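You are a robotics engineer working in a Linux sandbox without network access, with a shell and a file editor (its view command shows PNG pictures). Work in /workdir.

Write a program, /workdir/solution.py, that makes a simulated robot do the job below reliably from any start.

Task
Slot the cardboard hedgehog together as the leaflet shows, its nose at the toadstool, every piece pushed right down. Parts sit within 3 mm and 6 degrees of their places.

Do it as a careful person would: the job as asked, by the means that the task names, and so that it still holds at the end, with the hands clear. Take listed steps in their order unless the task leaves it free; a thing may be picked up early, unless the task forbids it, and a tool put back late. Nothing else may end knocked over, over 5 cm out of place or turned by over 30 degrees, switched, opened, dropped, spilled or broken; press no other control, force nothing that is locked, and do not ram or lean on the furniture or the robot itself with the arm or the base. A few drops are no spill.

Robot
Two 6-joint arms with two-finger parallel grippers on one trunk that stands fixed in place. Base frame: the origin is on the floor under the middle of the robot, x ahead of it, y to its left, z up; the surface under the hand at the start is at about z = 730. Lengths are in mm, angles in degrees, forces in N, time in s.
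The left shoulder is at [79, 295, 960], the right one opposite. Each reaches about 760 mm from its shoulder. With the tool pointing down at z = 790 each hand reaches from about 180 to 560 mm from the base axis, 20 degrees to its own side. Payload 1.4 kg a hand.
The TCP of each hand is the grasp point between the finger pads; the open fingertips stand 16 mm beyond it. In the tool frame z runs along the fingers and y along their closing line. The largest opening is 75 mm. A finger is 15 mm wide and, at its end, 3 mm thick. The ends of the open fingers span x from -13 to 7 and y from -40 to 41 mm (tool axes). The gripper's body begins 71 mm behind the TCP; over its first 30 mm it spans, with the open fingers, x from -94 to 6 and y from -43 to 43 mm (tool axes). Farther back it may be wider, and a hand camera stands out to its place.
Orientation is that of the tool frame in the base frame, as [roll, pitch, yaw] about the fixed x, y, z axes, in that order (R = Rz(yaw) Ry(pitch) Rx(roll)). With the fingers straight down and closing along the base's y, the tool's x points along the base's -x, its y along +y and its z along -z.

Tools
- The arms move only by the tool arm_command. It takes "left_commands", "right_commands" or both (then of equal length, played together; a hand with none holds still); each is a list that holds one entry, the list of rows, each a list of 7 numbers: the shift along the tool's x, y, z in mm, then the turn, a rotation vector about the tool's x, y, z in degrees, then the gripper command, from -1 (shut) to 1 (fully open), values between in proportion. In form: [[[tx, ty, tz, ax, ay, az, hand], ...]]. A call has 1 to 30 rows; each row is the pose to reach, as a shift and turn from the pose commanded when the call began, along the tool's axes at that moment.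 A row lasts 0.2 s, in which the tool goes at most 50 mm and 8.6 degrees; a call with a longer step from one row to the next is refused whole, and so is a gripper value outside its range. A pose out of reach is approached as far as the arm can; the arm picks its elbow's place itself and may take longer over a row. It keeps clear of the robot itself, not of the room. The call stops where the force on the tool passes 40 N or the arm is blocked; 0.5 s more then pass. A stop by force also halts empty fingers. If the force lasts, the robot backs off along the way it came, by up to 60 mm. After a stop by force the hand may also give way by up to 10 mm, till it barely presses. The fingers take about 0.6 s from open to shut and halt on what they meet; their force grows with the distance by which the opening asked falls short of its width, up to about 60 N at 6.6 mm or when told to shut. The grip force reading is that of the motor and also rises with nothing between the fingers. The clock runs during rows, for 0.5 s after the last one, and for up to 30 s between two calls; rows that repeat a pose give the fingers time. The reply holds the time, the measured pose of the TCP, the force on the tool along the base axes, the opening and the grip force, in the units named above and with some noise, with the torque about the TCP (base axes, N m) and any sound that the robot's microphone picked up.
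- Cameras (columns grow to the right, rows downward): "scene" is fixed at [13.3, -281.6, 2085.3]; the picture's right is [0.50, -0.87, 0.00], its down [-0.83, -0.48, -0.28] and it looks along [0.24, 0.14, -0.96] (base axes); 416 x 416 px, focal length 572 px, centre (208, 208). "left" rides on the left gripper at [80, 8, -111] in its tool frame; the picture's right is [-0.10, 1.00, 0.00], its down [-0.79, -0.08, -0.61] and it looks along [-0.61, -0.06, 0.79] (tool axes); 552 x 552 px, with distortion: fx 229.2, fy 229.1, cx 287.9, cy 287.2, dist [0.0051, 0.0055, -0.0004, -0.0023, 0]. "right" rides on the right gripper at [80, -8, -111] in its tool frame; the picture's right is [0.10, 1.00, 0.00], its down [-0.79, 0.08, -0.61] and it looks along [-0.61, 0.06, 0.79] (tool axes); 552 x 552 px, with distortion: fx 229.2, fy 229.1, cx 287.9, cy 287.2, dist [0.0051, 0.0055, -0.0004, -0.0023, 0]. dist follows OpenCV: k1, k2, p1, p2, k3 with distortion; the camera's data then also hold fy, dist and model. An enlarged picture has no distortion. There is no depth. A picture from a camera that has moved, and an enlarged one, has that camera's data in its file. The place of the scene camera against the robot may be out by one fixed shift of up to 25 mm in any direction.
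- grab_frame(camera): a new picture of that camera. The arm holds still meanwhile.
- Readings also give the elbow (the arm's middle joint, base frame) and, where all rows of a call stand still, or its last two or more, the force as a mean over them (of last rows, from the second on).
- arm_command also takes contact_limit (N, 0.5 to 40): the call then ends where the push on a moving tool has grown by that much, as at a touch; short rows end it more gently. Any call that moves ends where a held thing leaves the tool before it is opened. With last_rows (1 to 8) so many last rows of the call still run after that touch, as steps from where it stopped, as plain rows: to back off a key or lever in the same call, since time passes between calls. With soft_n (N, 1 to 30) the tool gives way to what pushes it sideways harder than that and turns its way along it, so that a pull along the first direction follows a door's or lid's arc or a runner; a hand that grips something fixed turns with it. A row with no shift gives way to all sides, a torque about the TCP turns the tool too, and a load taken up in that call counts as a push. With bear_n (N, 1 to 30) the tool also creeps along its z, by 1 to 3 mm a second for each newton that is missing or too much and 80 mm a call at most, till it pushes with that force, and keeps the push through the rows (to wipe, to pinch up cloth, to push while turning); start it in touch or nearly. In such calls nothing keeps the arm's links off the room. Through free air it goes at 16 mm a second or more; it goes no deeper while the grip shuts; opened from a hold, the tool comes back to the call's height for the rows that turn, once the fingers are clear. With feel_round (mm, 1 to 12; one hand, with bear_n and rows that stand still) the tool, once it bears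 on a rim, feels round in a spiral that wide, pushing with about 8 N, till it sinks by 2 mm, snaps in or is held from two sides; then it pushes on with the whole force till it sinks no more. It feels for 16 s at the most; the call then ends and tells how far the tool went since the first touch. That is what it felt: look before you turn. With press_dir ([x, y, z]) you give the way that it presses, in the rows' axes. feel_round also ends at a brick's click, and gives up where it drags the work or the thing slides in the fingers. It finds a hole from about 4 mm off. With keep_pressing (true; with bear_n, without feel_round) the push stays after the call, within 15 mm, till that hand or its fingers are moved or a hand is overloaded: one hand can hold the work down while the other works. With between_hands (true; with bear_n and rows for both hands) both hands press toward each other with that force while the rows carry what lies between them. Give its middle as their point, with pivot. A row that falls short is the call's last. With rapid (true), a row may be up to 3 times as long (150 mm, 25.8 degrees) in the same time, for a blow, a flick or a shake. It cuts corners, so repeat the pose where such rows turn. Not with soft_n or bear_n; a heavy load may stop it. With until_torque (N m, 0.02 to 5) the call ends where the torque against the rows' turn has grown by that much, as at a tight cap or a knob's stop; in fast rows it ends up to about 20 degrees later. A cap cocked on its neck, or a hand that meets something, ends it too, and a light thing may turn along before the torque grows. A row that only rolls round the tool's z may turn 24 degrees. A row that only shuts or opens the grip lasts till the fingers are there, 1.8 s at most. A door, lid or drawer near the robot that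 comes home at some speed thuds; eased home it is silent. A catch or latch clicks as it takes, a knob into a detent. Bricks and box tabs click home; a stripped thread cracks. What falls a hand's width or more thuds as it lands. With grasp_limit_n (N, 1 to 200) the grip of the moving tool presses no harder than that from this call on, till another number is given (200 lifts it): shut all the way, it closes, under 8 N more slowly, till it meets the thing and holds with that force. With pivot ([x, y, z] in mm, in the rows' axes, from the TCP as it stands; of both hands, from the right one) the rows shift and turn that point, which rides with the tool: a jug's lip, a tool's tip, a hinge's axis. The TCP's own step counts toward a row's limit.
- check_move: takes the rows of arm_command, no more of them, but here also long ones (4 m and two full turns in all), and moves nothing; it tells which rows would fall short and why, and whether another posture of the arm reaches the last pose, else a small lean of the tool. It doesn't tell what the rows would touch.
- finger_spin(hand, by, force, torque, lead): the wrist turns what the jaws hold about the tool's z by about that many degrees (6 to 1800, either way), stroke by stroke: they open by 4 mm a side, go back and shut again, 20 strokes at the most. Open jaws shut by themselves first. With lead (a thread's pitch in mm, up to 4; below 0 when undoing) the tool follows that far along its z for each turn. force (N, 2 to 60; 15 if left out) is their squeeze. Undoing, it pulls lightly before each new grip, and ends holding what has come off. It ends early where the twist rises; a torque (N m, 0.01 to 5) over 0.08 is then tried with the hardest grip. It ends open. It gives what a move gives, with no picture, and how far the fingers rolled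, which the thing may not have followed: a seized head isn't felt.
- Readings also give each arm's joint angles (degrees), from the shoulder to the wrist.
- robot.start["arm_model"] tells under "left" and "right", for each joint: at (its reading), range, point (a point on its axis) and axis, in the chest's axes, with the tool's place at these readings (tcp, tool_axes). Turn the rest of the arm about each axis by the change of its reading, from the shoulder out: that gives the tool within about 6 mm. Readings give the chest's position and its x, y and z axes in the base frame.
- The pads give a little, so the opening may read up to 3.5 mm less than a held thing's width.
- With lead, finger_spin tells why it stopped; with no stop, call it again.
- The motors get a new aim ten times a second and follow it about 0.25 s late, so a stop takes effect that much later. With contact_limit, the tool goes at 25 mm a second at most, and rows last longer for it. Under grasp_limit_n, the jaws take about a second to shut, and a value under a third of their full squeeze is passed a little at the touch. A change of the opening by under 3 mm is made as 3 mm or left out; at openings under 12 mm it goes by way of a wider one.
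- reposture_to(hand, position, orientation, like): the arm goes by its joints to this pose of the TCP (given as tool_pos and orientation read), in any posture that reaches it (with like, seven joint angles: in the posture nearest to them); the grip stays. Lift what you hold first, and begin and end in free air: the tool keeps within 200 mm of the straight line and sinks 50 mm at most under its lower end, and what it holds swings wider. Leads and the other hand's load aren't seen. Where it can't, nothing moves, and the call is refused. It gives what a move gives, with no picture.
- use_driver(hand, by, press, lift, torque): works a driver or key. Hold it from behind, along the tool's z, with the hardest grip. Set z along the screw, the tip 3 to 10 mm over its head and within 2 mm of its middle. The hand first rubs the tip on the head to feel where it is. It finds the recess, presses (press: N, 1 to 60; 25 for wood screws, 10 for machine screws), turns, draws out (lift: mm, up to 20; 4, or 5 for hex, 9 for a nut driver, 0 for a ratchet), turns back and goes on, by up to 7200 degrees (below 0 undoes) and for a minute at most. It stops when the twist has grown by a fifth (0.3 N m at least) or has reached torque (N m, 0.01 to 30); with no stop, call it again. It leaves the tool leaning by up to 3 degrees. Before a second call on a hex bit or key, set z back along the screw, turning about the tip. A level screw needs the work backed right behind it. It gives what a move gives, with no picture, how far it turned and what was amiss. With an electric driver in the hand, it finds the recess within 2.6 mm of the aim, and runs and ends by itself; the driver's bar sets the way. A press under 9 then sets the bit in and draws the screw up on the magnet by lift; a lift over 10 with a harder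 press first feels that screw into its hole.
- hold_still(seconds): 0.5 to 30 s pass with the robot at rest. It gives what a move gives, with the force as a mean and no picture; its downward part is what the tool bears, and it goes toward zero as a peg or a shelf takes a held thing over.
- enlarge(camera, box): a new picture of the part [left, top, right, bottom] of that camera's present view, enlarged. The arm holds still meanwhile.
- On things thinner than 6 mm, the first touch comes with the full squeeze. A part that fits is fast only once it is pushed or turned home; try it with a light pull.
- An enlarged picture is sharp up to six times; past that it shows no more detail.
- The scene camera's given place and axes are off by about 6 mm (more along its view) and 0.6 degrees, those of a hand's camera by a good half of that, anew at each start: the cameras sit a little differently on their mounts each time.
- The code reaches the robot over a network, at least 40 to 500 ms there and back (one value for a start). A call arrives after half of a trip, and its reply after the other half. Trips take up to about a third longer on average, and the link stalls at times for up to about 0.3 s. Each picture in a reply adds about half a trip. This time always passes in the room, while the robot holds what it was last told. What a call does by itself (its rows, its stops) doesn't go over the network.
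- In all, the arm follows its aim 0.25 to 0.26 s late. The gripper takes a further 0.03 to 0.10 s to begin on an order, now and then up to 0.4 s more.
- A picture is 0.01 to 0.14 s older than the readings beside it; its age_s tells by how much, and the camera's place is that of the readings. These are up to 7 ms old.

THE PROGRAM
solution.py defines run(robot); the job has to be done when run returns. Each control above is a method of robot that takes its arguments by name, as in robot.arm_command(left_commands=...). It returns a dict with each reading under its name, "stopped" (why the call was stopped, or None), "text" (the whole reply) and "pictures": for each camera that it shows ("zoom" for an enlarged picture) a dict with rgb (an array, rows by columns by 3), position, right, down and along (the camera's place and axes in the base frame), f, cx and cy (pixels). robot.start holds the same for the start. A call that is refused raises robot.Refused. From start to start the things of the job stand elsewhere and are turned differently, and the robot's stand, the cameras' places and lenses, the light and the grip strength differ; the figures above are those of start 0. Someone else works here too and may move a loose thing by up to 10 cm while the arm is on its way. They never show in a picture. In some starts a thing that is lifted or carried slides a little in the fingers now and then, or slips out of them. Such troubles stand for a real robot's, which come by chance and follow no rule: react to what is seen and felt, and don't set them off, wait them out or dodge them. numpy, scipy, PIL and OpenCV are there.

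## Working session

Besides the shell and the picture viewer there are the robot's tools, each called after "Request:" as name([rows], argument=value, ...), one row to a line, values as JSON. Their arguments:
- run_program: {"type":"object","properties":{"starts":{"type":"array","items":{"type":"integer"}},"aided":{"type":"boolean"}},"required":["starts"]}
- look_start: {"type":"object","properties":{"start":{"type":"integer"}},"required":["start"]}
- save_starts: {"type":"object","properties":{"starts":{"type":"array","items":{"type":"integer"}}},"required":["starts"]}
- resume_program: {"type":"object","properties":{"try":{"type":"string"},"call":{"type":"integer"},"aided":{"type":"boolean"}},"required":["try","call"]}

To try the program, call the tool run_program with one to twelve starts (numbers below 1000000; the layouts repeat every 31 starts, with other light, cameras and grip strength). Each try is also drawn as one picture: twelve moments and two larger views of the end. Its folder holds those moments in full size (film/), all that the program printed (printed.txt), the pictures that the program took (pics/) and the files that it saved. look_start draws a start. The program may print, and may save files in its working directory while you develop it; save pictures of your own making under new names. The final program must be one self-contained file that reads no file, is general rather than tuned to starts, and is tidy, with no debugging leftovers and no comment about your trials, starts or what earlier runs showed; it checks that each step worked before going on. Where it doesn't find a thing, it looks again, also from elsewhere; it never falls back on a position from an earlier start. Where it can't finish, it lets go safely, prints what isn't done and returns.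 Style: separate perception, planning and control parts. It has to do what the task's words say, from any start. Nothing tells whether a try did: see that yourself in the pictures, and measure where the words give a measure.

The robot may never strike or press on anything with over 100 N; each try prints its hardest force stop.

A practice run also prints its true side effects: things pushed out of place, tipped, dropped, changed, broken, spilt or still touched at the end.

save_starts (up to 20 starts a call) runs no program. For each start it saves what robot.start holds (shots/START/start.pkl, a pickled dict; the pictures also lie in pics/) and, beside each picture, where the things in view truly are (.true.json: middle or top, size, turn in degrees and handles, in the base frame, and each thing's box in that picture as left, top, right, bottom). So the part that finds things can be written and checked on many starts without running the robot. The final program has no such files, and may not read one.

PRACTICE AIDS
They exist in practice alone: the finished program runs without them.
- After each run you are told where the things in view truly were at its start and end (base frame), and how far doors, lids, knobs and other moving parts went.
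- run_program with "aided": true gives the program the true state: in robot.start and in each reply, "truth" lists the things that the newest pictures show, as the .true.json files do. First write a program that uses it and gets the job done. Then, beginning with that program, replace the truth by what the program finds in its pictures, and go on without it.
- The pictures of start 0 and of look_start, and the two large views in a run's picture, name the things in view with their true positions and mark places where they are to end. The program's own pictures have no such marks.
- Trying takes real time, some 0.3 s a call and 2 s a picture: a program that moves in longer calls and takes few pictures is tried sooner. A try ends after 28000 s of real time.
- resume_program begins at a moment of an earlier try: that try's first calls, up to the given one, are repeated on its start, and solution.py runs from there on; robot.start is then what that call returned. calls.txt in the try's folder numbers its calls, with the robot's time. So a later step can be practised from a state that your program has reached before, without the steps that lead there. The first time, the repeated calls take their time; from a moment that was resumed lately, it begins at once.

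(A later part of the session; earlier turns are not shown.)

```bash
cd /workdir && ls -la . dev && cat dev/h.py && cat dev/mk.sh
```

```text
.:
total 104
drwxr-xr-x  8 agent agent  4096 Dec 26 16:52 .
drwxr-xr-x 22 root  root   4096 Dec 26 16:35 ..
drwxr-xr-x  2 agent agent  4096 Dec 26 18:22 __pycache__
drwxr-xr-x  2 agent agent  4096 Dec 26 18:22 dev
drwxr-xr-x  2 agent agent  4096 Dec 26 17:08 pics
drwxr-xr-x 26 agent agent  4096 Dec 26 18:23 runs
drwxr-xr-x 33 agent agent  4096 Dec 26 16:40 shots
-rw-r--r--  1 agent agent 69495 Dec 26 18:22 solution.py
drwxr-xr-x  3 agent agent  4096 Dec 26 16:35 start0

dev:
total 155064
drwxr-xr-x 2 agent agent      4096 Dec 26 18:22 .
drwxr-xr-x 8 agent agent      4096 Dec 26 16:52 ..
-rw-r--r-- 1 agent agent 158505578 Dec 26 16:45 G.pkl
-rw-r--r-- 1 agent agent     60339 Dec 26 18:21 _core.py
-rw-r--r-- 1 agent agent      4383 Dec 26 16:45 ba.py
-rw-r--r-- 1 agent agent      2074 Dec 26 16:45 ba1.py
-rw-r--r-- 1 agent agent      1442 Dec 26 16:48 base0.py
-rw-r--r-- 1 agent agent      2026 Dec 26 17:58 bl.py
-rw-r--r-- 1 agent agent       592 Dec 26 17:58 bl2.py
-rw-r--r-- 1 agent agent      6257 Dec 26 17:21 c1_geom.py
-rw-r--r-- 1 agent agent      8126 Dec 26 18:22 c2_kit.py
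-rw-r--r-- 1 agent agent     17493 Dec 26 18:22 c3_see.py
-rw-r--r-- 1 agent agent      8126 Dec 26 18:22 c4_plan.py
-rw-r--r-- 1 agent agent     10177 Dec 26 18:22 c5_arm.py
-rw-r--r-- 1 agent agent     15895 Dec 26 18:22 c6_build.py
-rw-r--r-- 1 agent agent      1294 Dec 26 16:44 camlib.py
-rw-r--r-- 1 agent agent      1959 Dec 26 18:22 h.py
-rw-r--r-- 1 agent agent       945 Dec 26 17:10 id1.py
-rw-r--r-- 1 agent agent       596 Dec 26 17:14 id2.py
-rw-r--r-- 1 agent agent      1472 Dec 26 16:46 kin.py
-rwxr-xr-x 1 agent agent        99 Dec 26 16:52 mk.sh
-rw-r--r-- 1 agent agent       621 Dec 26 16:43 mont.py
-rw-r--r-- 1 agent agent      5819 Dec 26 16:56 old_arm.py
-rw-r--r-- 1 agent agent       393 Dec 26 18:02 pl.py
-rw-r--r-- 1 agent agent      3842 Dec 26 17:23 reach.py
-rw-r--r-- 1 agent agent       722 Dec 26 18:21 s1.py
-rw-r--r-- 1 agent agent      1634 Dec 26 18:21 s2.py
-rw-r--r-- 1 agent agent       409 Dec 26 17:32 show.py
-rw-r--r-- 1 agent agent      2588 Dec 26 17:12 t1.py
-rw-r--r-- 1 agent agent      1773 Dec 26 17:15 t2.py
-rw-r--r-- 1 agent agent      1462 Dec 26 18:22 t3.py
-rw-r--r-- 1 agent agent       324 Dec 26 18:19 t4.py
-rw-r--r-- 1 agent agent      3083 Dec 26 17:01 t_shapes.py
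-rw-r--r-- 1 agent agent      2473 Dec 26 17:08 util.py
-rw-r--r-- 1 agent agent      1176 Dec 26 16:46 v1.py
-rw-r--r-- 1 agent agent      1285 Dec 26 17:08 v2.py
-rw-r--r-- 1 agent agent       465 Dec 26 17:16 v3.py
-rw-r--r-- 1 agent agent      1958 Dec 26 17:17 v4.py
-rw-r--r-- 1 agent agent       482 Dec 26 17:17 v5.py
-rw-r--r-- 1 agent agent       672 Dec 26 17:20 v6.py
-rw-r--r-- 1 agent agent      1059 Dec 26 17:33 v7.py
import pickle, glob, os, time, sys
np.set_printoptions(suppress=True,linewidth=170)
class Tap:
    def __init__(s,robot,n=0): s.r=robot; s.n=n; s.start=robot.start; s.Refused=robot.Refused
    def __getattr__(s,name):
        if name.startswith('__') or name=='r': raise AttributeError(name)
        f=getattr(s.r,name)
        def g(**k):
            s.n+=1
            return f(**k)
        return g
    def __getstate__(s): return dict(n=s.n)
def checkpoint(name,tap,state):
    import copyreg
    for c in list(globals().values()):
        if isinstance(c,type) and c.__module__==Tap.__module__: pass
    class P(pickle.Pickler):
        def persistent_id(self,o):
            if isinstance(o,type) and globals().get(o.__name__) is o: return ('cls',o.__name__)
            if isinstance(o,Slab):
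                for k,v in SHAPES.items():
                    if v is o: return ('shape',k)
    P(open(f'ck_{name}.pkl','wb')).dump((tap,state)); LOG('CK',name,'call',tap.n)
def restore(robot,path):
    class U(pickle.Unpickler):
        def persistent_load(self,p): return globals()[p[1]] if p[0]=='cls' else SHAPES[p[1]]
    tap,state=U(open(path,'rb')).load(); tap.r=robot; tap.start=robot.start; tap.Refused=robot.Refused
    return tap,state
OUT={}
def keep(name,v,extra=None):
    OUT[name]=dict(rgb=v.rgb.astype(np.uint8),pose=v.pose,focal=v.focal,centre=v.centre,dist=v.distortion,extra=None if name.startswith('ov') else extra,plinth=extra[0] if name.startswith('ov') else None)
def dump(): pickle.dump(OUT,open('out.pkl','wb'))
View0={}
def watch(o,point,size):
    px=View0[o.side].project(np.array(point))[0]; h=size*229/np.linalg.norm(point-View0[o.side].pose[:3,3])/2
    return o.zoom([px[0]-h,px[1]-h,px[0]+h,px[1]+h])
KP=np.radians([80,80,80,10,10,10])*1000
def give(a,q,hand,point,force):
    tool,J=a.chain.forward(q)
    M=np.cross(np.asarray(point)-hand[:3,3],force)
    return (np.degrees(J[:3].T@np.asarray(force,float))+J[3:].T@M)/KP
#!/bin/bash
cd /workdir; cat dev/c[0-9]_*.py "$@" > solution.py; python3 -m py_compile solution.py
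```

```bash
cd /workdir && cat dev/c1_geom.py dev/c2_kit.py
```

```text
"""Slots the cardboard hedgehog together on its plinth, in the order of the leaflet.

Lengths are in mm, angles in degrees, forces in N. Poses are 4x4 matrices in the kit frame: its
origin lies on the mat under the middle of the plinth, y points to the nose and z up.
"""
from collections import namedtuple
from itertools import permutations

import cv2
import numpy as np
from scipy.ndimage import gaussian_filter1d
from scipy.spatial.transform import Rotation

# ======================================================================================
# Geometry
# ======================================================================================


def turn(vector):
    """The rotation matrix of a rotation vector."""
    return cv2.Rodrigues(np.radians(np.asarray(vector, float)))[0]


def turn_of(matrix):
    """The rotation vector of a rotation matrix, or of each in a stack."""
    return Rotation.from_matrix(matrix.reshape(-1, 3, 3)).as_rotvec(degrees=True).reshape(matrix.shape[:-1])


def pose(position=(0, 0, 0), rotation=(0, 0, 0)):
    """A pose from a position and a rotation vector or matrix."""
    rotation = np.asarray(rotation, float)
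    result = np.eye(4)
    result[:3, :3] = turn(rotation) if rotation.ndim == 1 else rotation
    result[:3, 3] = position
    return result


def squared_up(matrix):
    """The rotation nearest to a matrix of rounded numbers."""
    u, _, v = np.linalg.svd(np.asarray(matrix, float))
    return u @ v


def inverse(a):
    return pose(-a[:3, :3].T @ a[:3, 3], a[:3, :3].T)


def carry(a, points):
    """Points taken from a pose's frame to the outer one; a stack of poses gives a stack of point sets."""
    shift = a[:3, 3] if a.ndim == 2 else a[..., None, :3, 3]
    return np.asarray(points, float) @ np.swapaxes(a[..., :3, :3], -1, -2) + shift


def nudged(a, step):
    """The pose shifted and turned about its own origin, along the outer frame's axes."""
    return pose(a[:3, 3] + step[:3], turn(step[3:]) @ a[:3, :3])


def raised(a, height):
    return pose((0, 0, height)) @ a


def gap(a, b):
    """The step with which nudged() takes a to b; either may be a stack of poses."""
    rotation = b[..., :3, :3] @ np.swapaxes(a[..., :3, :3], -1, -2)
    return np.concatenate([b[..., :3, 3] - a[..., :3, 3], turn_of(rotation)], -1)


def between(a, b, share):
    return nudged(a, gap(a, b) * share)


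def samples(a, b, spacing, margin):
    """Points along the line from a to b, and its direction at each."""
    a, b = np.asarray(a, float), np.asarray(b, float)
    length = np.linalg.norm(b - a)
    margin = min(margin, 0.35 * length)
    count = max(1, round((length - 2 * margin) / spacing))
    along = margin + (np.arange(count) + 0.5) / count * (length - 2 * margin)
    direction = (b - a) / length
    return a + along[:, None] * direction, np.tile(direction, (count, 1))


def joined(parts):
    return tuple(np.concatenate(column) for column in zip(*parts))


def loop_samples(corners, spacing, margin):
    return joined([samples(a, b, spacing, margin) for a, b in zip(corners, np.roll(corners, -1, 0))])


def rectangle(x, y, half_x, half_y, z):
    return np.array([[x - half_x, y - half_y, z], [x + half_x, y - half_y, z],
                     [x + half_x, y + half_y, z], [x - half_x, y + half_y, z]], float)


class Chain:
    """The kinematics of one arm in the base frame. Joint angles and poses may come in stacks."""

    def __init__(self, start, side):
        model = start["arm_model"][side]
        self.used = [i for i, axis in enumerate(model["axis"]) if np.linalg.norm(axis) > 0.5]
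        chest = pose(start["chest position"], squared_up(np.transpose(start["chest axes"])))
        self.home = np.array(model["at"])[self.used]
        self.limits = np.array(model["range"])[self.used]
        self.tool = chest @ pose(model["tcp"], squared_up(np.transpose(model["tool_axes"])))
        self.points = carry(chest, np.array(model["point"])[self.used])
        axes = np.array(model["axis"])[self.used] @ chest[:3, :3].T
        self.axes = axes / np.linalg.norm(axes, axis=1)[:, None]
        self.twists = np.zeros((6, 4, 4))
        for twist, axis, point in zip(self.twists, self.axes, self.points):
            twist[:3, :3], twist[:3, 3] = np.cross(np.eye(3), axis), np.cross(point, axis)

    def links(self, joints):
        """The tool's pose, and each joint's axis and a point on it."""
        angles = np.radians(joints - self.home)[..., None, None]
        motions = np.eye(4) + np.sin(angles) * self.twists + (1 - np.cos(angles)) * (self.twists @ self.twists)
        for k in range(1, 6):
            motions[..., k, :, :] = motions[..., k - 1, :, :] @ motions[..., k, :, :]
        axes = (motions[..., :3, :3] @ self.axes[..., None])[..., 0]
        points = (motions[..., :3, :3] @ self.points[..., None])[..., 0] + motions[..., :3, 3]
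        return motions[..., 5, :, :] @ self.tool, axes, points

    def forward(self, joints):
        """The tool's pose, and how it moves for a degree of each joint."""
        tool, axes, points = self.links(joints)
        shifts = np.radians(np.cross(axes, tool[..., None, :3, 3] - points))
        return tool, np.swapaxes(np.concatenate([shifts, axes], -1), -1, -2)

    def solve(self, goal, joints, limits):
        """The joint angles within limits that come nearest to a pose, and by how much they miss it."""
        weight = np.array([1, 1, 1, 3, 3, 3.0])
        joints = np.broadcast_to(joints, goal.shape[:-2] + (6,))
        for _ in range(25):
            tool, jacobian = self.forward(joints)
            miss = gap(tool, goal) * weight
            if np.abs(miss).max() < 0.005:
                break
            jacobian = jacobian * weight[:, None]
            pull = (miss[..., None, :] @ jacobian)[..., 0, :]
            stuck = ((joints <= limits[:, 0]) & (pull < 0)) | ((joints >= limits[:, 1]) & (pull > 0))
            damping = np.eye(6) * (0.02 + 1e4 * stuck[..., None])
            step = np.linalg.solve(np.swapaxes(jacobian, -1, -2) @ jacobian + damping, pull[..., None])[..., 0]
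            step *= 20 / np.maximum(np.abs(step).max(-1, keepdims=True), 20)
            joints = np.clip(joints + step, limits[:, 0], limits[:, 1])
        return joints, np.abs(miss).max(-1)
# ======================================================================================
# The kit: shapes of the pieces and where the leaflet puts them
# ======================================================================================

CARD = 5.0
PLINTH_TOP = 18.0
RIB_SLOTS = [80.5 - 23 * k for k in range(9)]
LEG_SLOTS = [46.0, -69.0]
NOSE_SLOT = 123.0
FLANK_SIDE = 11.0
TOADSTOOL_SLOT = (-46.0, 112.0)
FINGER_FACE = 6.5
FINGER_OUTLINE = [(1.0, 12.3), (2.3, 12.3), (7.3, -14.5), (17.9, -40)]


class Slab:
    """A flat shape: an outline in its x-z plane, counter-clockwise, with a thickness along its y."""

    def __init__(self, outline, thickness=CARD):
        self.outline = np.array(outline, float)
        self.half = thickness / 2
        (left, bottom), (right, top) = self.outline.min(0), self.outline.max(0)
        self.low, self.high = np.array([left, -self.half, bottom]), np.array([right, self.half, top])
        self._corner = np.array([left, bottom]) - 15
        mask = np.zeros(np.ceil([2 * (top - bottom) + 60, 2 * (right - left) + 60]).astype(int), np.uint8)
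        cv2.fillPoly(mask, [np.round((self.outline - self._corner) * 32).astype(np.int32)], 1, shift=4)
        self._distance = (cv2.distanceTransform(1 - mask, cv2.DIST_L2, 5) - cv2.distanceTransform(mask, cv2.DIST_L2, 5)) / 2

    def beside(self, points):
        """How far points lie outside the outline (negative inside), exact up to 15 mm."""
        return read_at(self._distance, (points[..., ::2] - self._corner) * 2)

    def distance(self, points):
        return np.maximum(self.beside(points), np.abs(points[..., 1]) - self.half)

    def rim_points(self, spacing):
        """Points around the outline, in the middle plane."""
        corners = np.insert(self.outline, 1, 0, axis=1)
        return np.r_[corners, loop_samples(corners, spacing, 0)[0]]

    def face_points(self, spacing, margin):
        """A lattice of points in the middle plane, at least 'margin' inside the outline."""
        x, z = np.meshgrid(np.arange(self.low[0], self.high[0], spacing), np.arange(self.low[2], self.high[2], spacing))
        points = np.stack([x.ravel(), 0 * x.ravel(), z.ravel()], 1)
        return points[self.beside(points) < -margin]


def block(length, thickness, height):
    return Slab([(-length / 2, 0), (length / 2, 0), (length / 2, height), (-length / 2, height)], thickness)


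def slot(x, mouth, end):
    """The corners of a slot with a flared mouth, for an outline that runs counter-clockwise."""
    way = np.sign(end - mouth)
    side = [(5.0, mouth), (2.8, mouth + 4.2 * way), (2.8, end)]
    return [(x - way * dx, z) for dx, z in side] + [(x + way * dx, z) for dx, z in side[::-1]]


def mirrored(half):
    return list(half) + [(-x, z) for x, z in half[::-1] if x > 0]


def arc(x, z, radius, angles):
    return [(x + radius * np.cos(a), z + radius * np.sin(a)) for a in np.radians(angles)]


def rib(radius, notch=()):
    spines = [arc(0, 4, radius - 11 * (k % 2), [10 * k])[0] for k in range(9)]
    return Slab(mirrored(slot(FLANK_SIDE, 0, 16) + [(radius - 10, 0)] + spines + list(notch or [(0, radius - 7)])))


SHAPES = {
    "leg arch": Slab(mirrored([(10, 26), (16, 11), (20, 11), (20, 3.5), (22.2, 0), (37.8, 0), (40, 3.5), (40, 11),
                               (44, 11), (42, 33), (26, 57)] + slot(FLANK_SIDE, 57, 45))),
    "flank": Slab([(-104, 0)] + slot(LEG_SLOTS[1], 0, 12) + slot(LEG_SLOTS[0], 0, 12) + [(100, 0), (134, 16), (134, 26)]
                  + slot(NOSE_SLOT, 26, 18) + [(110, 26), (90, 46)] + [c for y in RIB_SLOTS for c in slot(y, 46, 32)]
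                  + [(-111, 46), (-120, 36), (-120, 14)]),
    "brown rib": rib(74, notch=[(2.8, 69), (2.8, 57)]),
    "red rib": rib(66),
    "orange rib": rib(58),
    "yellow rib": rib(50),
    "nose": Slab(mirrored(slot(FLANK_SIDE, 0, 11) + [(20, 0), (22, 15), (17, 29), (7, 35)])),
    "ears": Slab(mirrored(slot(FLANK_SIDE, 0, 14) + [(24, 0), (28, 22)] + arc(21, 41, 10, np.linspace(-80, 188, 13)))),
    "toadstool": Slab(mirrored([(4.4, 0), (7, 3.5), (7, 11), (9, 11), (6, 33)] + arc(0, 33, 19, np.linspace(0, 90, 7))[:-1] + [(0, 52)])),
    "apple": Slab(mirrored(slot(11.5, 0, 10) + [(21, 0), (21, 6)] + [(28 * x, 27 + 30 * z) for x, z in arc(0, 0, 1, range(-30, 76, 15))]
                           + [(2, 56), (2, 66)])),
}

PLINTH = block(130, 270, PLINTH_TOP)
PLINTH_EDGES = joined([loop_samples(rectangle(0, 0, 65, 135, PLINTH_TOP), 3.5, 10),
                       loop_samples(rectangle(*TOADSTOOL_SLOT, 2.8, 7.25, PLINTH_TOP)[::-1], 2.2, 1.3)]
                      + [loop_samples(rectangle(x, y, 10.25, 2.8, PLINTH_TOP)[::-1], 2.2, 1.3)
                         for x in (-30, 30) for y in LEG_SLOTS])
MESH = 20
GRID = joined([samples((x, y, 0.2), (x + dx, y + dy, 0.2), 5.5, 2) for x in range(-260, 141, MESH)
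               for y in range(-400, 401, MESH) for dx, dy in ((MESH, 0), (0, MESH))])


def unblocked(eye, points, blockers, margin):
    """Which points the eye sees past the blockers, (slab, pose) pairs grown by a margin."""
    free = np.ones(len(points), bool)
    for slab, place in blockers:
        back = inverse(place)
        origin = carry(back, eye)
        rays = carry(back, points) - origin
        rays[np.abs(rays) < 1e-9] = 1e-9
        grown = np.array([margin, max(margin, 0.2 - slab.half), margin])
        a, b = (slab.low - grown - origin) / rays, (slab.high + grown - origin) / rays
        enter, leave = np.maximum(np.minimum(a, b).max(1), 0), np.minimum(np.maximum(a, b).min(1), 1)
        hit = np.flatnonzero((leave > enter) & free)
        if len(hit):
            shares = enter[hit, None] + (leave - enter)[hit, None] * np.linspace(0, 1, 16)
            free[hit] = slab.beside(origin + shares[..., None] * rays[hit, None]).min(1) > margin
    return free


def hand_parts(hand, opening):
    """The gripper as slabs: layers of the two wedge-shaped fingers, and the body."""
    parts = [(slab, hand @ pose((0, sign * (opening / 2 + y), 0))) for slab, y in FINGER_LAYERS for sign in (1, -1)]
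    return parts + [(HAND_BODY, hand)]


def finger_layer(inner, outer, tip):
    return Slab([(7, -72), (7, tip), (tip - 22, tip), (-62, -40), (-62, -72)], outer - inner), (inner + outer) / 2


FINGER_LAYERS = [finger_layer(0, 4, 16), finger_layer(4, 7.5, 4), finger_layer(7.5, 13, -13),
                 finger_layer(13, 21, -26), finger_layer(21, 33, -40)]
HAND_BODY = Slab([(8, -135), (8, -66), (-94, -66), (-94, -135)], 104)



def hand_points(opening):
    """Points all over the fingers, the gripper's body and the camera."""
    points = []
    for z in np.arange(16, -70, -4.0):
        outer = np.interp(-z, [-16, 9, 19, 31, 45, 70], [3, 7, 12, 18, 27, 36])
        for x in np.linspace(max(z - 22, -62), 7, 4 + int(16 - z) // 6):
            points += [(x, sign * (opening / 2 + y), z) for sign in (1, -1) for y in (0, outer)]
    for slab in (HAND_BODY, HAND_CAMERA):
        lattice = np.stack(np.meshgrid(*np.linspace(slab.low, slab.high, 8).T), -1).reshape(-1, 3)
        points += list(lattice[((lattice == slab.low) | (lattice == slab.high)).any(1)])
    return np.array(points)


HAND_CAMERA = Slab([(104, -150), (104, -94), (8, -94), (8, -150)], 64)
HOLDERS = {name: block({"leg arch": 80, "flank": 180}.get(name, min(60, 2 * shape.high[0] - 8)), 18, 13)
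           for name, shape in SHAPES.items()}

Seat = namedtuple("Seat", "name pose depth")


def seat(name, x, y, z, depth, yaw=0):
    """A piece's place in the hedgehog, and how deep it has to be pushed down to get there."""
    return Seat(name, pose((x, y, z), (0, 0, yaw)), depth)


LEAFLET = ([[seat("leg arch", 0, y, 7, 11) for y in LEG_SLOTS],
            [seat("flank", x, 0, 40, 24, 90) for x in (FLANK_SIDE, -FLANK_SIDE)]]
           + [[seat(colour + " rib", 0, RIB_SLOTS[k], 56, 30) for k in (4 - out, 5 + out)]
              for out, colour in enumerate(("brown", "red", "orange", "yellow"))]
           + [[seat("nose", 0, NOSE_SLOT, 47, 19)], [seat("ears", 0, RIB_SLOTS[0], 58, 28)],
              [seat("toadstool", *TOADSTOOL_SLOT, 7, 11, 90)], [seat("apple", 0, -23, 103, 26, 90)]])
```

```bash
cd /workdir && cat dev/c3_see.py
```

```text
# ======================================================================================
# Perception
# ======================================================================================


class View:
    """A picture with its lens; 'pose' is where the camera stood in the kit frame."""

    def __init__(self, picture):
        self.rgb = np.asarray(picture["rgb"], np.float32)
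        axes = np.transpose([picture["right"], picture["down"], picture["along"]])
        self.reported = pose(picture["position"], squared_up(axes))
        self.pose = self.reported
        self.focal = np.array([picture["f"], picture.get("fy", picture["f"])])
        self.centre = np.array([picture["cx"], picture["cy"]]) - 0.5
        self.distortion = np.array(picture.get("dist", np.zeros(5)), float)
        self.size = np.array(self.rgb.shape[1::-1])
        self.smooth = cv2.GaussianBlur(self.rgb, (0, 0), 1.2)

    def project(self, points, camera=None):
        """The pixels of points, and whether they lie in front of the lens."""
        local = carry(inverse(self.pose if camera is None else camera), points)
        depth = np.maximum(local[..., 2], 1.0)
        x, y = local[..., 0] / depth, local[..., 1] / depth
        k1, k2, p1, p2, k3 = self.distortion
        r2 = np.minimum(x * x + y * y, 6.0)
        radial = 1 + r2 * (k1 + r2 * (k2 + r2 * k3))
        bent = np.stack([x * radial + 2 * p1 * x * y + p2 * (r2 + 2 * x * x),
                         y * radial + p1 * (r2 + 2 * y * y) + 2 * p2 * x * y], -1)
        return bent * self.focal + self.centre, (local[..., 2] > 20) & (r2 < 4.5)

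    def inside(self, pixels, margin):
        return ((pixels > margin) & (pixels < self.size - 1 - margin)).all(-1)

    def colours(self, points, sharp=False):
        """The colours at points; black for those out of view."""
        pixels, ahead = self.project(points.reshape(-1, 3))
        colours = read_at(self.rgb if sharp else self.smooth, pixels) * (ahead & self.inside(pixels, 0))[:, None]
        return colours.reshape(points.shape)


def read_at(image, pixels):
    """The image's values at an array of pixels."""
    flat = np.asarray(pixels, np.float32).reshape(-1, 2)
    grid = np.zeros((len(flat) // 256 + 1, 256, 2), np.float32)
    grid.reshape(-1, 2)[:len(flat)] = flat
    values = cv2.remap(image, grid, None, cv2.INTER_LINEAR, borderMode=cv2.BORDER_REPLICATE)
    return values.reshape(-1, *image.shape[2:])[:len(flat)].reshape(pixels.shape[:-1] + image.shape[2:])


class Probes:
    """Colour profiles across projected edge samples; their offsets grow towards the edge's left."""
    PAD = 10

    def __init__(self, view, points, directions, reach, along=2):
        pixels, ahead = view.project(points)
        tangent = view.project(points + 0.1 * directions)[0] - pixels
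        tangent /= np.linalg.norm(tangent, axis=1)[:, None] + 1e-9
        self.index = np.flatnonzero(ahead & view.inside(pixels, reach + 3))
        self.points, self.pixels, tangent = points[self.index], pixels[self.index], tangent[self.index]
        self.normal = tangent[:, ::-1] * [1, -1]
        half = int(np.ceil(2 * reach)) + self.PAD
        self.offsets = np.arange(-half, half + 1) / 2
        across = self.pixels[:, None] + self.offsets[:, None] * self.normal[:, None]
        self.colours = np.mean([read_at(view.rgb, across + k * tangent[:, None]) for k in range(-along, along + 1)], 0)

    @staticmethod
    def slope(profiles):
        return 2 * gaussian_filter1d(profiles, 2.0, axis=1, order=1, mode="nearest")

    def best(self, score, peak):
        """The pixel of each profile's highest score, centred on the top of 'peak' there, and that score."""
        rows = np.arange(len(score))
        at = score[:, self.PAD:-self.PAD].argmax(1) + self.PAD
        strength = np.where((at > self.PAD) & (at < len(self.offsets) - self.PAD - 1), score[rows, at], 0)
        for _ in range(2):
            at = at + np.stack([peak[rows, at + k] for k in (-1, 0, 1)]).argmax(0) - 1
        before, top, after = (peak[rows, at + k] for k in (-1, 0, 1))
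        fine = np.clip(0.5 * (before - after) / np.minimum(before - 2 * top + after, -1e-9), -1, 1)
        return self.pixels + (self.offsets[at] + 0.5 * fine)[:, None] * self.normal, strength

    def steps(self):
        """Steps from dark to bright."""
        green = self.colours[..., 1]
        slope = self.slope(green) / (green.mean(1, keepdims=True) + 15)
        return self.best(slope, slope)

    def lines(self):
        """Thin bright lines."""
        bright = self.colours.sum(2)
        slope = self.slope(bright) / (bright.mean(1, keepdims=True) + 20)
        ridge = -2 * np.gradient(slope, axis=1)
        return self.best(ridge - 0.5 * np.abs(slope), ridge)

    def borders(self, colour, shading):
        """Places where a material of this colour ends; 'shading' weighs a change of brightness."""
        change = self.slope(self.colours) / (0.5 * (colour + self.colours.mean(1, keepdims=True)) + 15)
        change = colour_size(change, shading)
        member = np.exp(-0.5 * (colour_size(np.log((self.colours + 15) / (colour + 15)), shading) / 0.16) ** 2)
        return self.best((np.roll(member, -5, 1) - np.roll(member, 5, 1)) * np.sqrt(change), change)


def colour_size(change, shading):
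    """The size of a relative change of colour, with the change of brightness weighted apart."""
    level = change.mean(-1)
    return np.sqrt(((change - level[..., None]) ** 2).sum(-1) + (shading * level) ** 2)


def robust_fit(residuals, count, scale, spread, start=None, rounds=5):
    """Gauss-Newton with a Cauchy loss of the given scale, held to zero by priors of the given spread.
    Gives the parameters, the residuals and the parameters' covariance."""
    x = np.zeros(count) if start is None else np.array(start, float)
    prior = np.diag(1 / np.square(spread)) if np.ndim(spread) == 1 else np.linalg.inv(spread)
    r = residuals(x)
    jacobian = np.stack([(residuals(x + 0.01 * unit) - r) / 0.01 for unit in np.eye(count)], 1)
    for _ in range(rounds):
        weighted = jacobian.T / (1 + (r / scale) ** 2) / scale ** 2
        information = weighted @ jacobian + prior
        x = x - np.linalg.solve(information, weighted @ r + prior @ x)
        r = residuals(x)
    return x, r, np.linalg.inv(information)


def is_plinth(rgb):
    red, green, blue = np.moveaxis(rgb, -1, 0)
    return (green > 1.2 * red) & (green > 1.45 * blue) & (green > 45)


def is_mat(rgb):
    red, green, blue = np.moveaxis(rgb, -1, 0)
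    return (green > 1.1 * red) & (blue > 0.85 * red) & (green < 1.6 * blue) & (green > 20)


Fix = namedtuple("Fix", "plinth spread rim grid")


def slid(place, step):
    """A pose shifted by step[:2] on the mat and turned by step[2]."""
    return nudged(place, np.array([step[0], step[1], 0, 0, 0, step[2]]))


def lattice(low, high, spacing, z):
    """Points in rows and columns on a level plane."""
    x, y = np.meshgrid(np.arange(low[0], high[0], spacing), np.arange(low[1], high[1], spacing))
    return np.stack([x, y, np.full_like(x, z, float)], -1)


def patches(mask, points):
    """For each connected patch of a mask over a lattice: the pose of its long axis, its length and its width."""
    count, labels = cv2.connectedComponents(mask.astype(np.uint8))
    for label in range(1, count):
        middle, sides, angle = cv2.minAreaRect(points[labels == label, :2].astype(np.float32))
        yield pose((*middle, 0), (0, 0, angle if sides[0] > sides[1] else angle + 90)), max(sides), min(sides)


def spot_plinth(view):
    """The rough pose of the green patch that is most like the plinth, and whether it is all in view."""
    points = lattice(view.pose[:2, 3] - 450, view.pose[:2, 3] + 450, 2.5, PLINTH_TOP)
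    found = [(abs(length / 270 - 1) + abs(width / 130 - 1), place)
             for place, length, width in patches(is_plinth(view.colours(points)), points) if width > 40]
    if not found:
        return None, False
    misfit, place = min(found, key=lambda entry: entry[0])
    return place @ pose(rotation=(0, 0, -90 * np.sign(place[1, 0]))), misfit < 0.25


def grid_crossing(view):
    """The crossing of the mat's lines that lies nearest to the origin."""
    points = lattice((-160, -200), (100, 200), 0.5, 0)
    colours = view.colours(points, sharp=True)
    bright = np.log(colours.sum(-1) + 30).astype(np.float32)
    on_mat = cv2.erode(is_mat(view.colours(points)).astype(np.uint8), np.ones((15, 15)))
    lines = (bright - cv2.GaussianBlur(bright, (0, 0), 5)) * on_mat
    phases = [lines.sum(axis).reshape(-1, 2 * MESH).sum(0).argmax() / 2 for axis in (0, 1)]
    return (np.array(phases) + MESH / 2) % MESH - MESH / 2


def locate_camera(view, doubt, plinth, spread, blockers, use_grid=True):
    """Fits the view's pose to the mat's grid and the plinth's edges, and the plinth's pose along with it.
    The view may be out by 'doubt' mm on the mat, the plinth by the standard errors 'spread' (x, y, turn).
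    Gives the plinth's pose and spread, and the counts of (expected, well fitting) samples on its rim and the grid."""
    guess, eye = view.pose, view.pose[:3, 3]
    rim = [a[unblocked(eye, carry(plinth, PLINTH_EDGES[0]), blockers, 1.5 + spread[0])] for a in PLINTH_EDGES]
    near = np.linalg.norm(GRID[0] - eye, axis=1) < min(1.7 * view.focal[0], 520) * use_grid
    near[near] = unblocked(eye, GRID[0][near], [*blockers, (PLINTH, plinth)], 2.5)
    grid = [a[near] for a in GRID]
    to_pixels = view.focal[0] / max(eye[2], 150)
    reaches = [r for r in (30, 18, 10, 6, 3.5) if r < 1.6 * doubt + 3 * spread[0]] + [2.2, 1.3]
    priors = np.r_[np.array([1, 1, 1, 0.25, 0.25, 0.25]) * max(doubt, 2) / 3, spread]
    step = np.zeros(9)
    for reach in reaches:
        place = slid(plinth, step[6:])
        edges = Probes(view, carry(place, rim[0]), rim[1] @ place[:3, :3].T, max(reach * to_pixels, 2))
        found, strength = edges.steps()
        good = (strength > 0.035) & is_plinth(read_at(view.smooth, found + 3 * edges.normal))
        on_rim, seen = rim[0][edges.index][good], [(found[good], edges.normal[good])]
        wanted = slice(None) if min(reach, doubt) < 9 else slice(0)
        lines = Probes(view, grid[0][wanted], grid[1][wanted], max(min(reach, doubt, 6) * to_pixels, 2))
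        found, strength = lines.lines()
        on_mat = is_mat(read_at(view.smooth, found + 2 * lines.normal)) & is_mat(read_at(view.smooth, found - 2 * lines.normal))
        good = (strength > 0.008) & on_mat
        on_grid = lines.points[good]
        found, normal = joined(seen + [(found[good], lines.normal[good])])
        step, r, covariance = robust_fit(
            lambda s: ((view.project(np.r_[carry(slid(plinth, s[6:]), on_rim), on_grid], nudged(guess, s[:6]))[0] - found) * normal).sum(1),
            9, max(0.3, reach * to_pixels / 7), priors, step)
        view.pose = nudged(guess, step[:6])
    fits = np.abs(r) < 0.6
    return Fix(slid(plinth, step[6:]), np.sqrt(np.diag(covariance)[6:]),
               (len(edges.index), fits[:len(on_rim)].sum()), (on_mat.sum(), fits[len(on_rim):].sum()))


def finger_edges(opening):
    """Samples on the outer outlines of both fingers, as a hand's own camera sees them."""
    parts = []
    for sign in (1, -1):
        corners = [(FINGER_FACE, sign * (opening / 2 + y), z) for y, z in FINGER_OUTLINE][::sign]
        parts += [samples(a, b, spacing, 0.1 * np.linalg.norm(np.subtract(a, b)))
                  for a, b, spacing in zip(corners, corners[1:], (0.15, 1.2, 1.2)[::sign])]
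    return joined(parts)


def locate_fingers(shots, guess):
    """The hand's pose in its camera's frame, from pictures of the fingers at known openings."""
    step, spread = np.zeros(6), np.array([4, 4, 4, 0.4, 0.4, 0.4])
    for reach in (9, 5, 2.5, 1.2, 0.8):
        seen = []
        for view, opening in shots:
            view.pose = inverse(nudged(guess, step))
            points, directions = finger_edges(opening)
            pixels = reach * view.focal[0] / 145
            probes = Probes(view, points, directions, pixels, along=1)
            found, strength = probes.steps()
            good = strength > 0.03
            seen.append((view, probes.points[good], found[good], probes.normal[good]))
        step, r, _ = robust_fit(
            lambda s: np.concatenate([((view.project(points, inverse(nudged(guess, s)))[0] - found) * normal).sum(1)
                                      for view, points, found, normal in seen]),
            6, max(0.5, pixels / 5), spread, step)
    return nudged(guess, step), np.sum(np.abs(r) < 1.0) / sum(len(finger_edges(w)[0]) for _, w in shots)


def piece_edges(slab, eye, spacing):
    """The outline samples of a piece as an eye in its frame sees them, the material on their left:
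    those that bound its near face, and those that bound its cut edge against the background."""
    near = 1.0 if eye[1] > 0 else -1.0
    corners = np.insert(slab.outline, 1, 0, axis=1)
    ahead = np.roll(corners, -1, 0) - corners
    facing = (np.cross(ahead, (0, -1, 0)) * (eye - corners)).sum(1) > 0
    front, back = np.array([0, near * slab.half, 0]), np.array([0, -near * slab.half, 0])
    face, cut = [], []
    for k, (a, b) in enumerate(zip(corners, corners + ahead)):
        if abs(eye[1]) > slab.half + 2:
            face.append(samples(a + front, b + front, spacing, 0.7))
        elif facing[k]:
            cut.append(samples(b + front, a + front, spacing, 0.7))
        if facing[k]:
            cut.append(samples(a + back, b + back, spacing, 0.7))
        if facing[k] != facing[k - 1] and np.cross(ahead[k - 1], ahead[k])[1] < 0:
            ends = (a + front, a + back) if facing[k] else (a + back, a + front)
            cut.append(samples(*ends, 0.8, 0.8))
    result = []
    for parts in (face, cut):
        points, directions = joined(parts) if parts else (np.zeros((0, 3)), np.zeros((0, 3)))
        towards = (eye - points) / np.linalg.norm(eye - points, axis=1)[:, None]
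        clear = unblocked(eye, points + 1.5 * towards, [(slab, np.eye(4))], -0.3)
        clear &= np.linalg.norm(np.cross(directions, towards), axis=1) > 0.3
        result.append((points[clear], -near * directions[clear]))
    return result


def material_colour(view, points, directions, inset):
    """The typical colour a little way in from edge samples."""
    probes = Probes(view, points, directions, inset, along=0)
    if len(probes.points) < 4:
        return None
    return np.median(read_at(view.smooth, probes.pixels + inset * probes.normal), axis=0)


def locate_piece(slab, sights, guess, spread):
    """Fits a piece's pose to its outline in pictures, given as (view, blockers) pairs. 'spread' tells how
    far it may be from the guess, along and about its own axes through its middle.
    Gives the pose, its standard errors and the share of the expected outline found in each picture."""
    middle = pose((slab.low + slab.high) / 2)
    placed = lambda s: guess @ middle @ pose(s[:3], s[3:]) @ inverse(middle)
    size = np.linalg.norm(slab.high - slab.low) / 2
    doubt = 2.5 * (max(spread[:3]) + size * np.radians(max(spread[3:])))
    step, covariance = np.zeros(6), np.diag(np.square(spread))
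    for reach in [r for r in (16, 10, 6, 3.5, 2.2) if r < doubt] + [1.4, 0.9, 0.9]:
        place, seen, expected = placed(step), [], []
        for number, (view, blockers) in enumerate(sights):
            eye = carry(inverse(place), view.pose[:3, 3])
            distance = np.linalg.norm(eye - middle[:3, 3])
            to_pixels = view.focal[0] / distance
            slant = abs(eye[1]) / distance
            expected.append(0)
            for (points, directions), is_face in zip(piece_edges(slab, eye, max(1.5, 3 / to_pixels)), (True, False)):
                width = 2 * slab.half * np.sqrt(1 - slant ** 2) if not is_face else 30 * slant
                if width * to_pixels < 4 or (not is_face and reach > 4 and slant > 0.3):
                    continue
                world, along = carry(place, points), directions @ place[:3, :3].T
                free = unblocked(view.pose[:3, 3], world, blockers, 1.0)
                colour = material_colour(view, world[free], along[free], min(width / 2, max(3.0, reach)) * to_pixels)
                if colour is None:
                    continue
                pixels = max(2.0, (reach if slant > 0.3 else min(reach, 2.2)) * to_pixels)
                probes = Probes(view, world[free], along[free], pixels, along=1)
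                found, strength = probes.borders(colour, 0.45 if is_face else 0.15)
                good = strength > 0.06
                expected[-1] += len(good)
                weight = 1 / max(0.4, pixels / 5, 0.15 * to_pixels)
                seen.append((view, points[free][probes.index][good], found[good], weight * probes.normal[good], number))
        if sum(len(s[1]) for s in seen) < 10:
            return guess, np.array(spread, float), [0.0] * len(sights)
        step, r, covariance = robust_fit(
            lambda s: np.concatenate([((view.project(carry(placed(s), points))[0] - found) * normal).sum(1)
                                      for view, points, found, normal, _ in seen]),
            6, 1.0, np.array(spread, float), step)
    source = np.concatenate([np.full(len(s[1]), s[4]) for s in seen])
    shares = [np.sum(np.abs(r[source == k]) < 2) / max(count, 10) for k, count in enumerate(expected)]
    locate_piece.last = seen, r
    return placed(step), np.sqrt(np.diag(covariance)), shares
```

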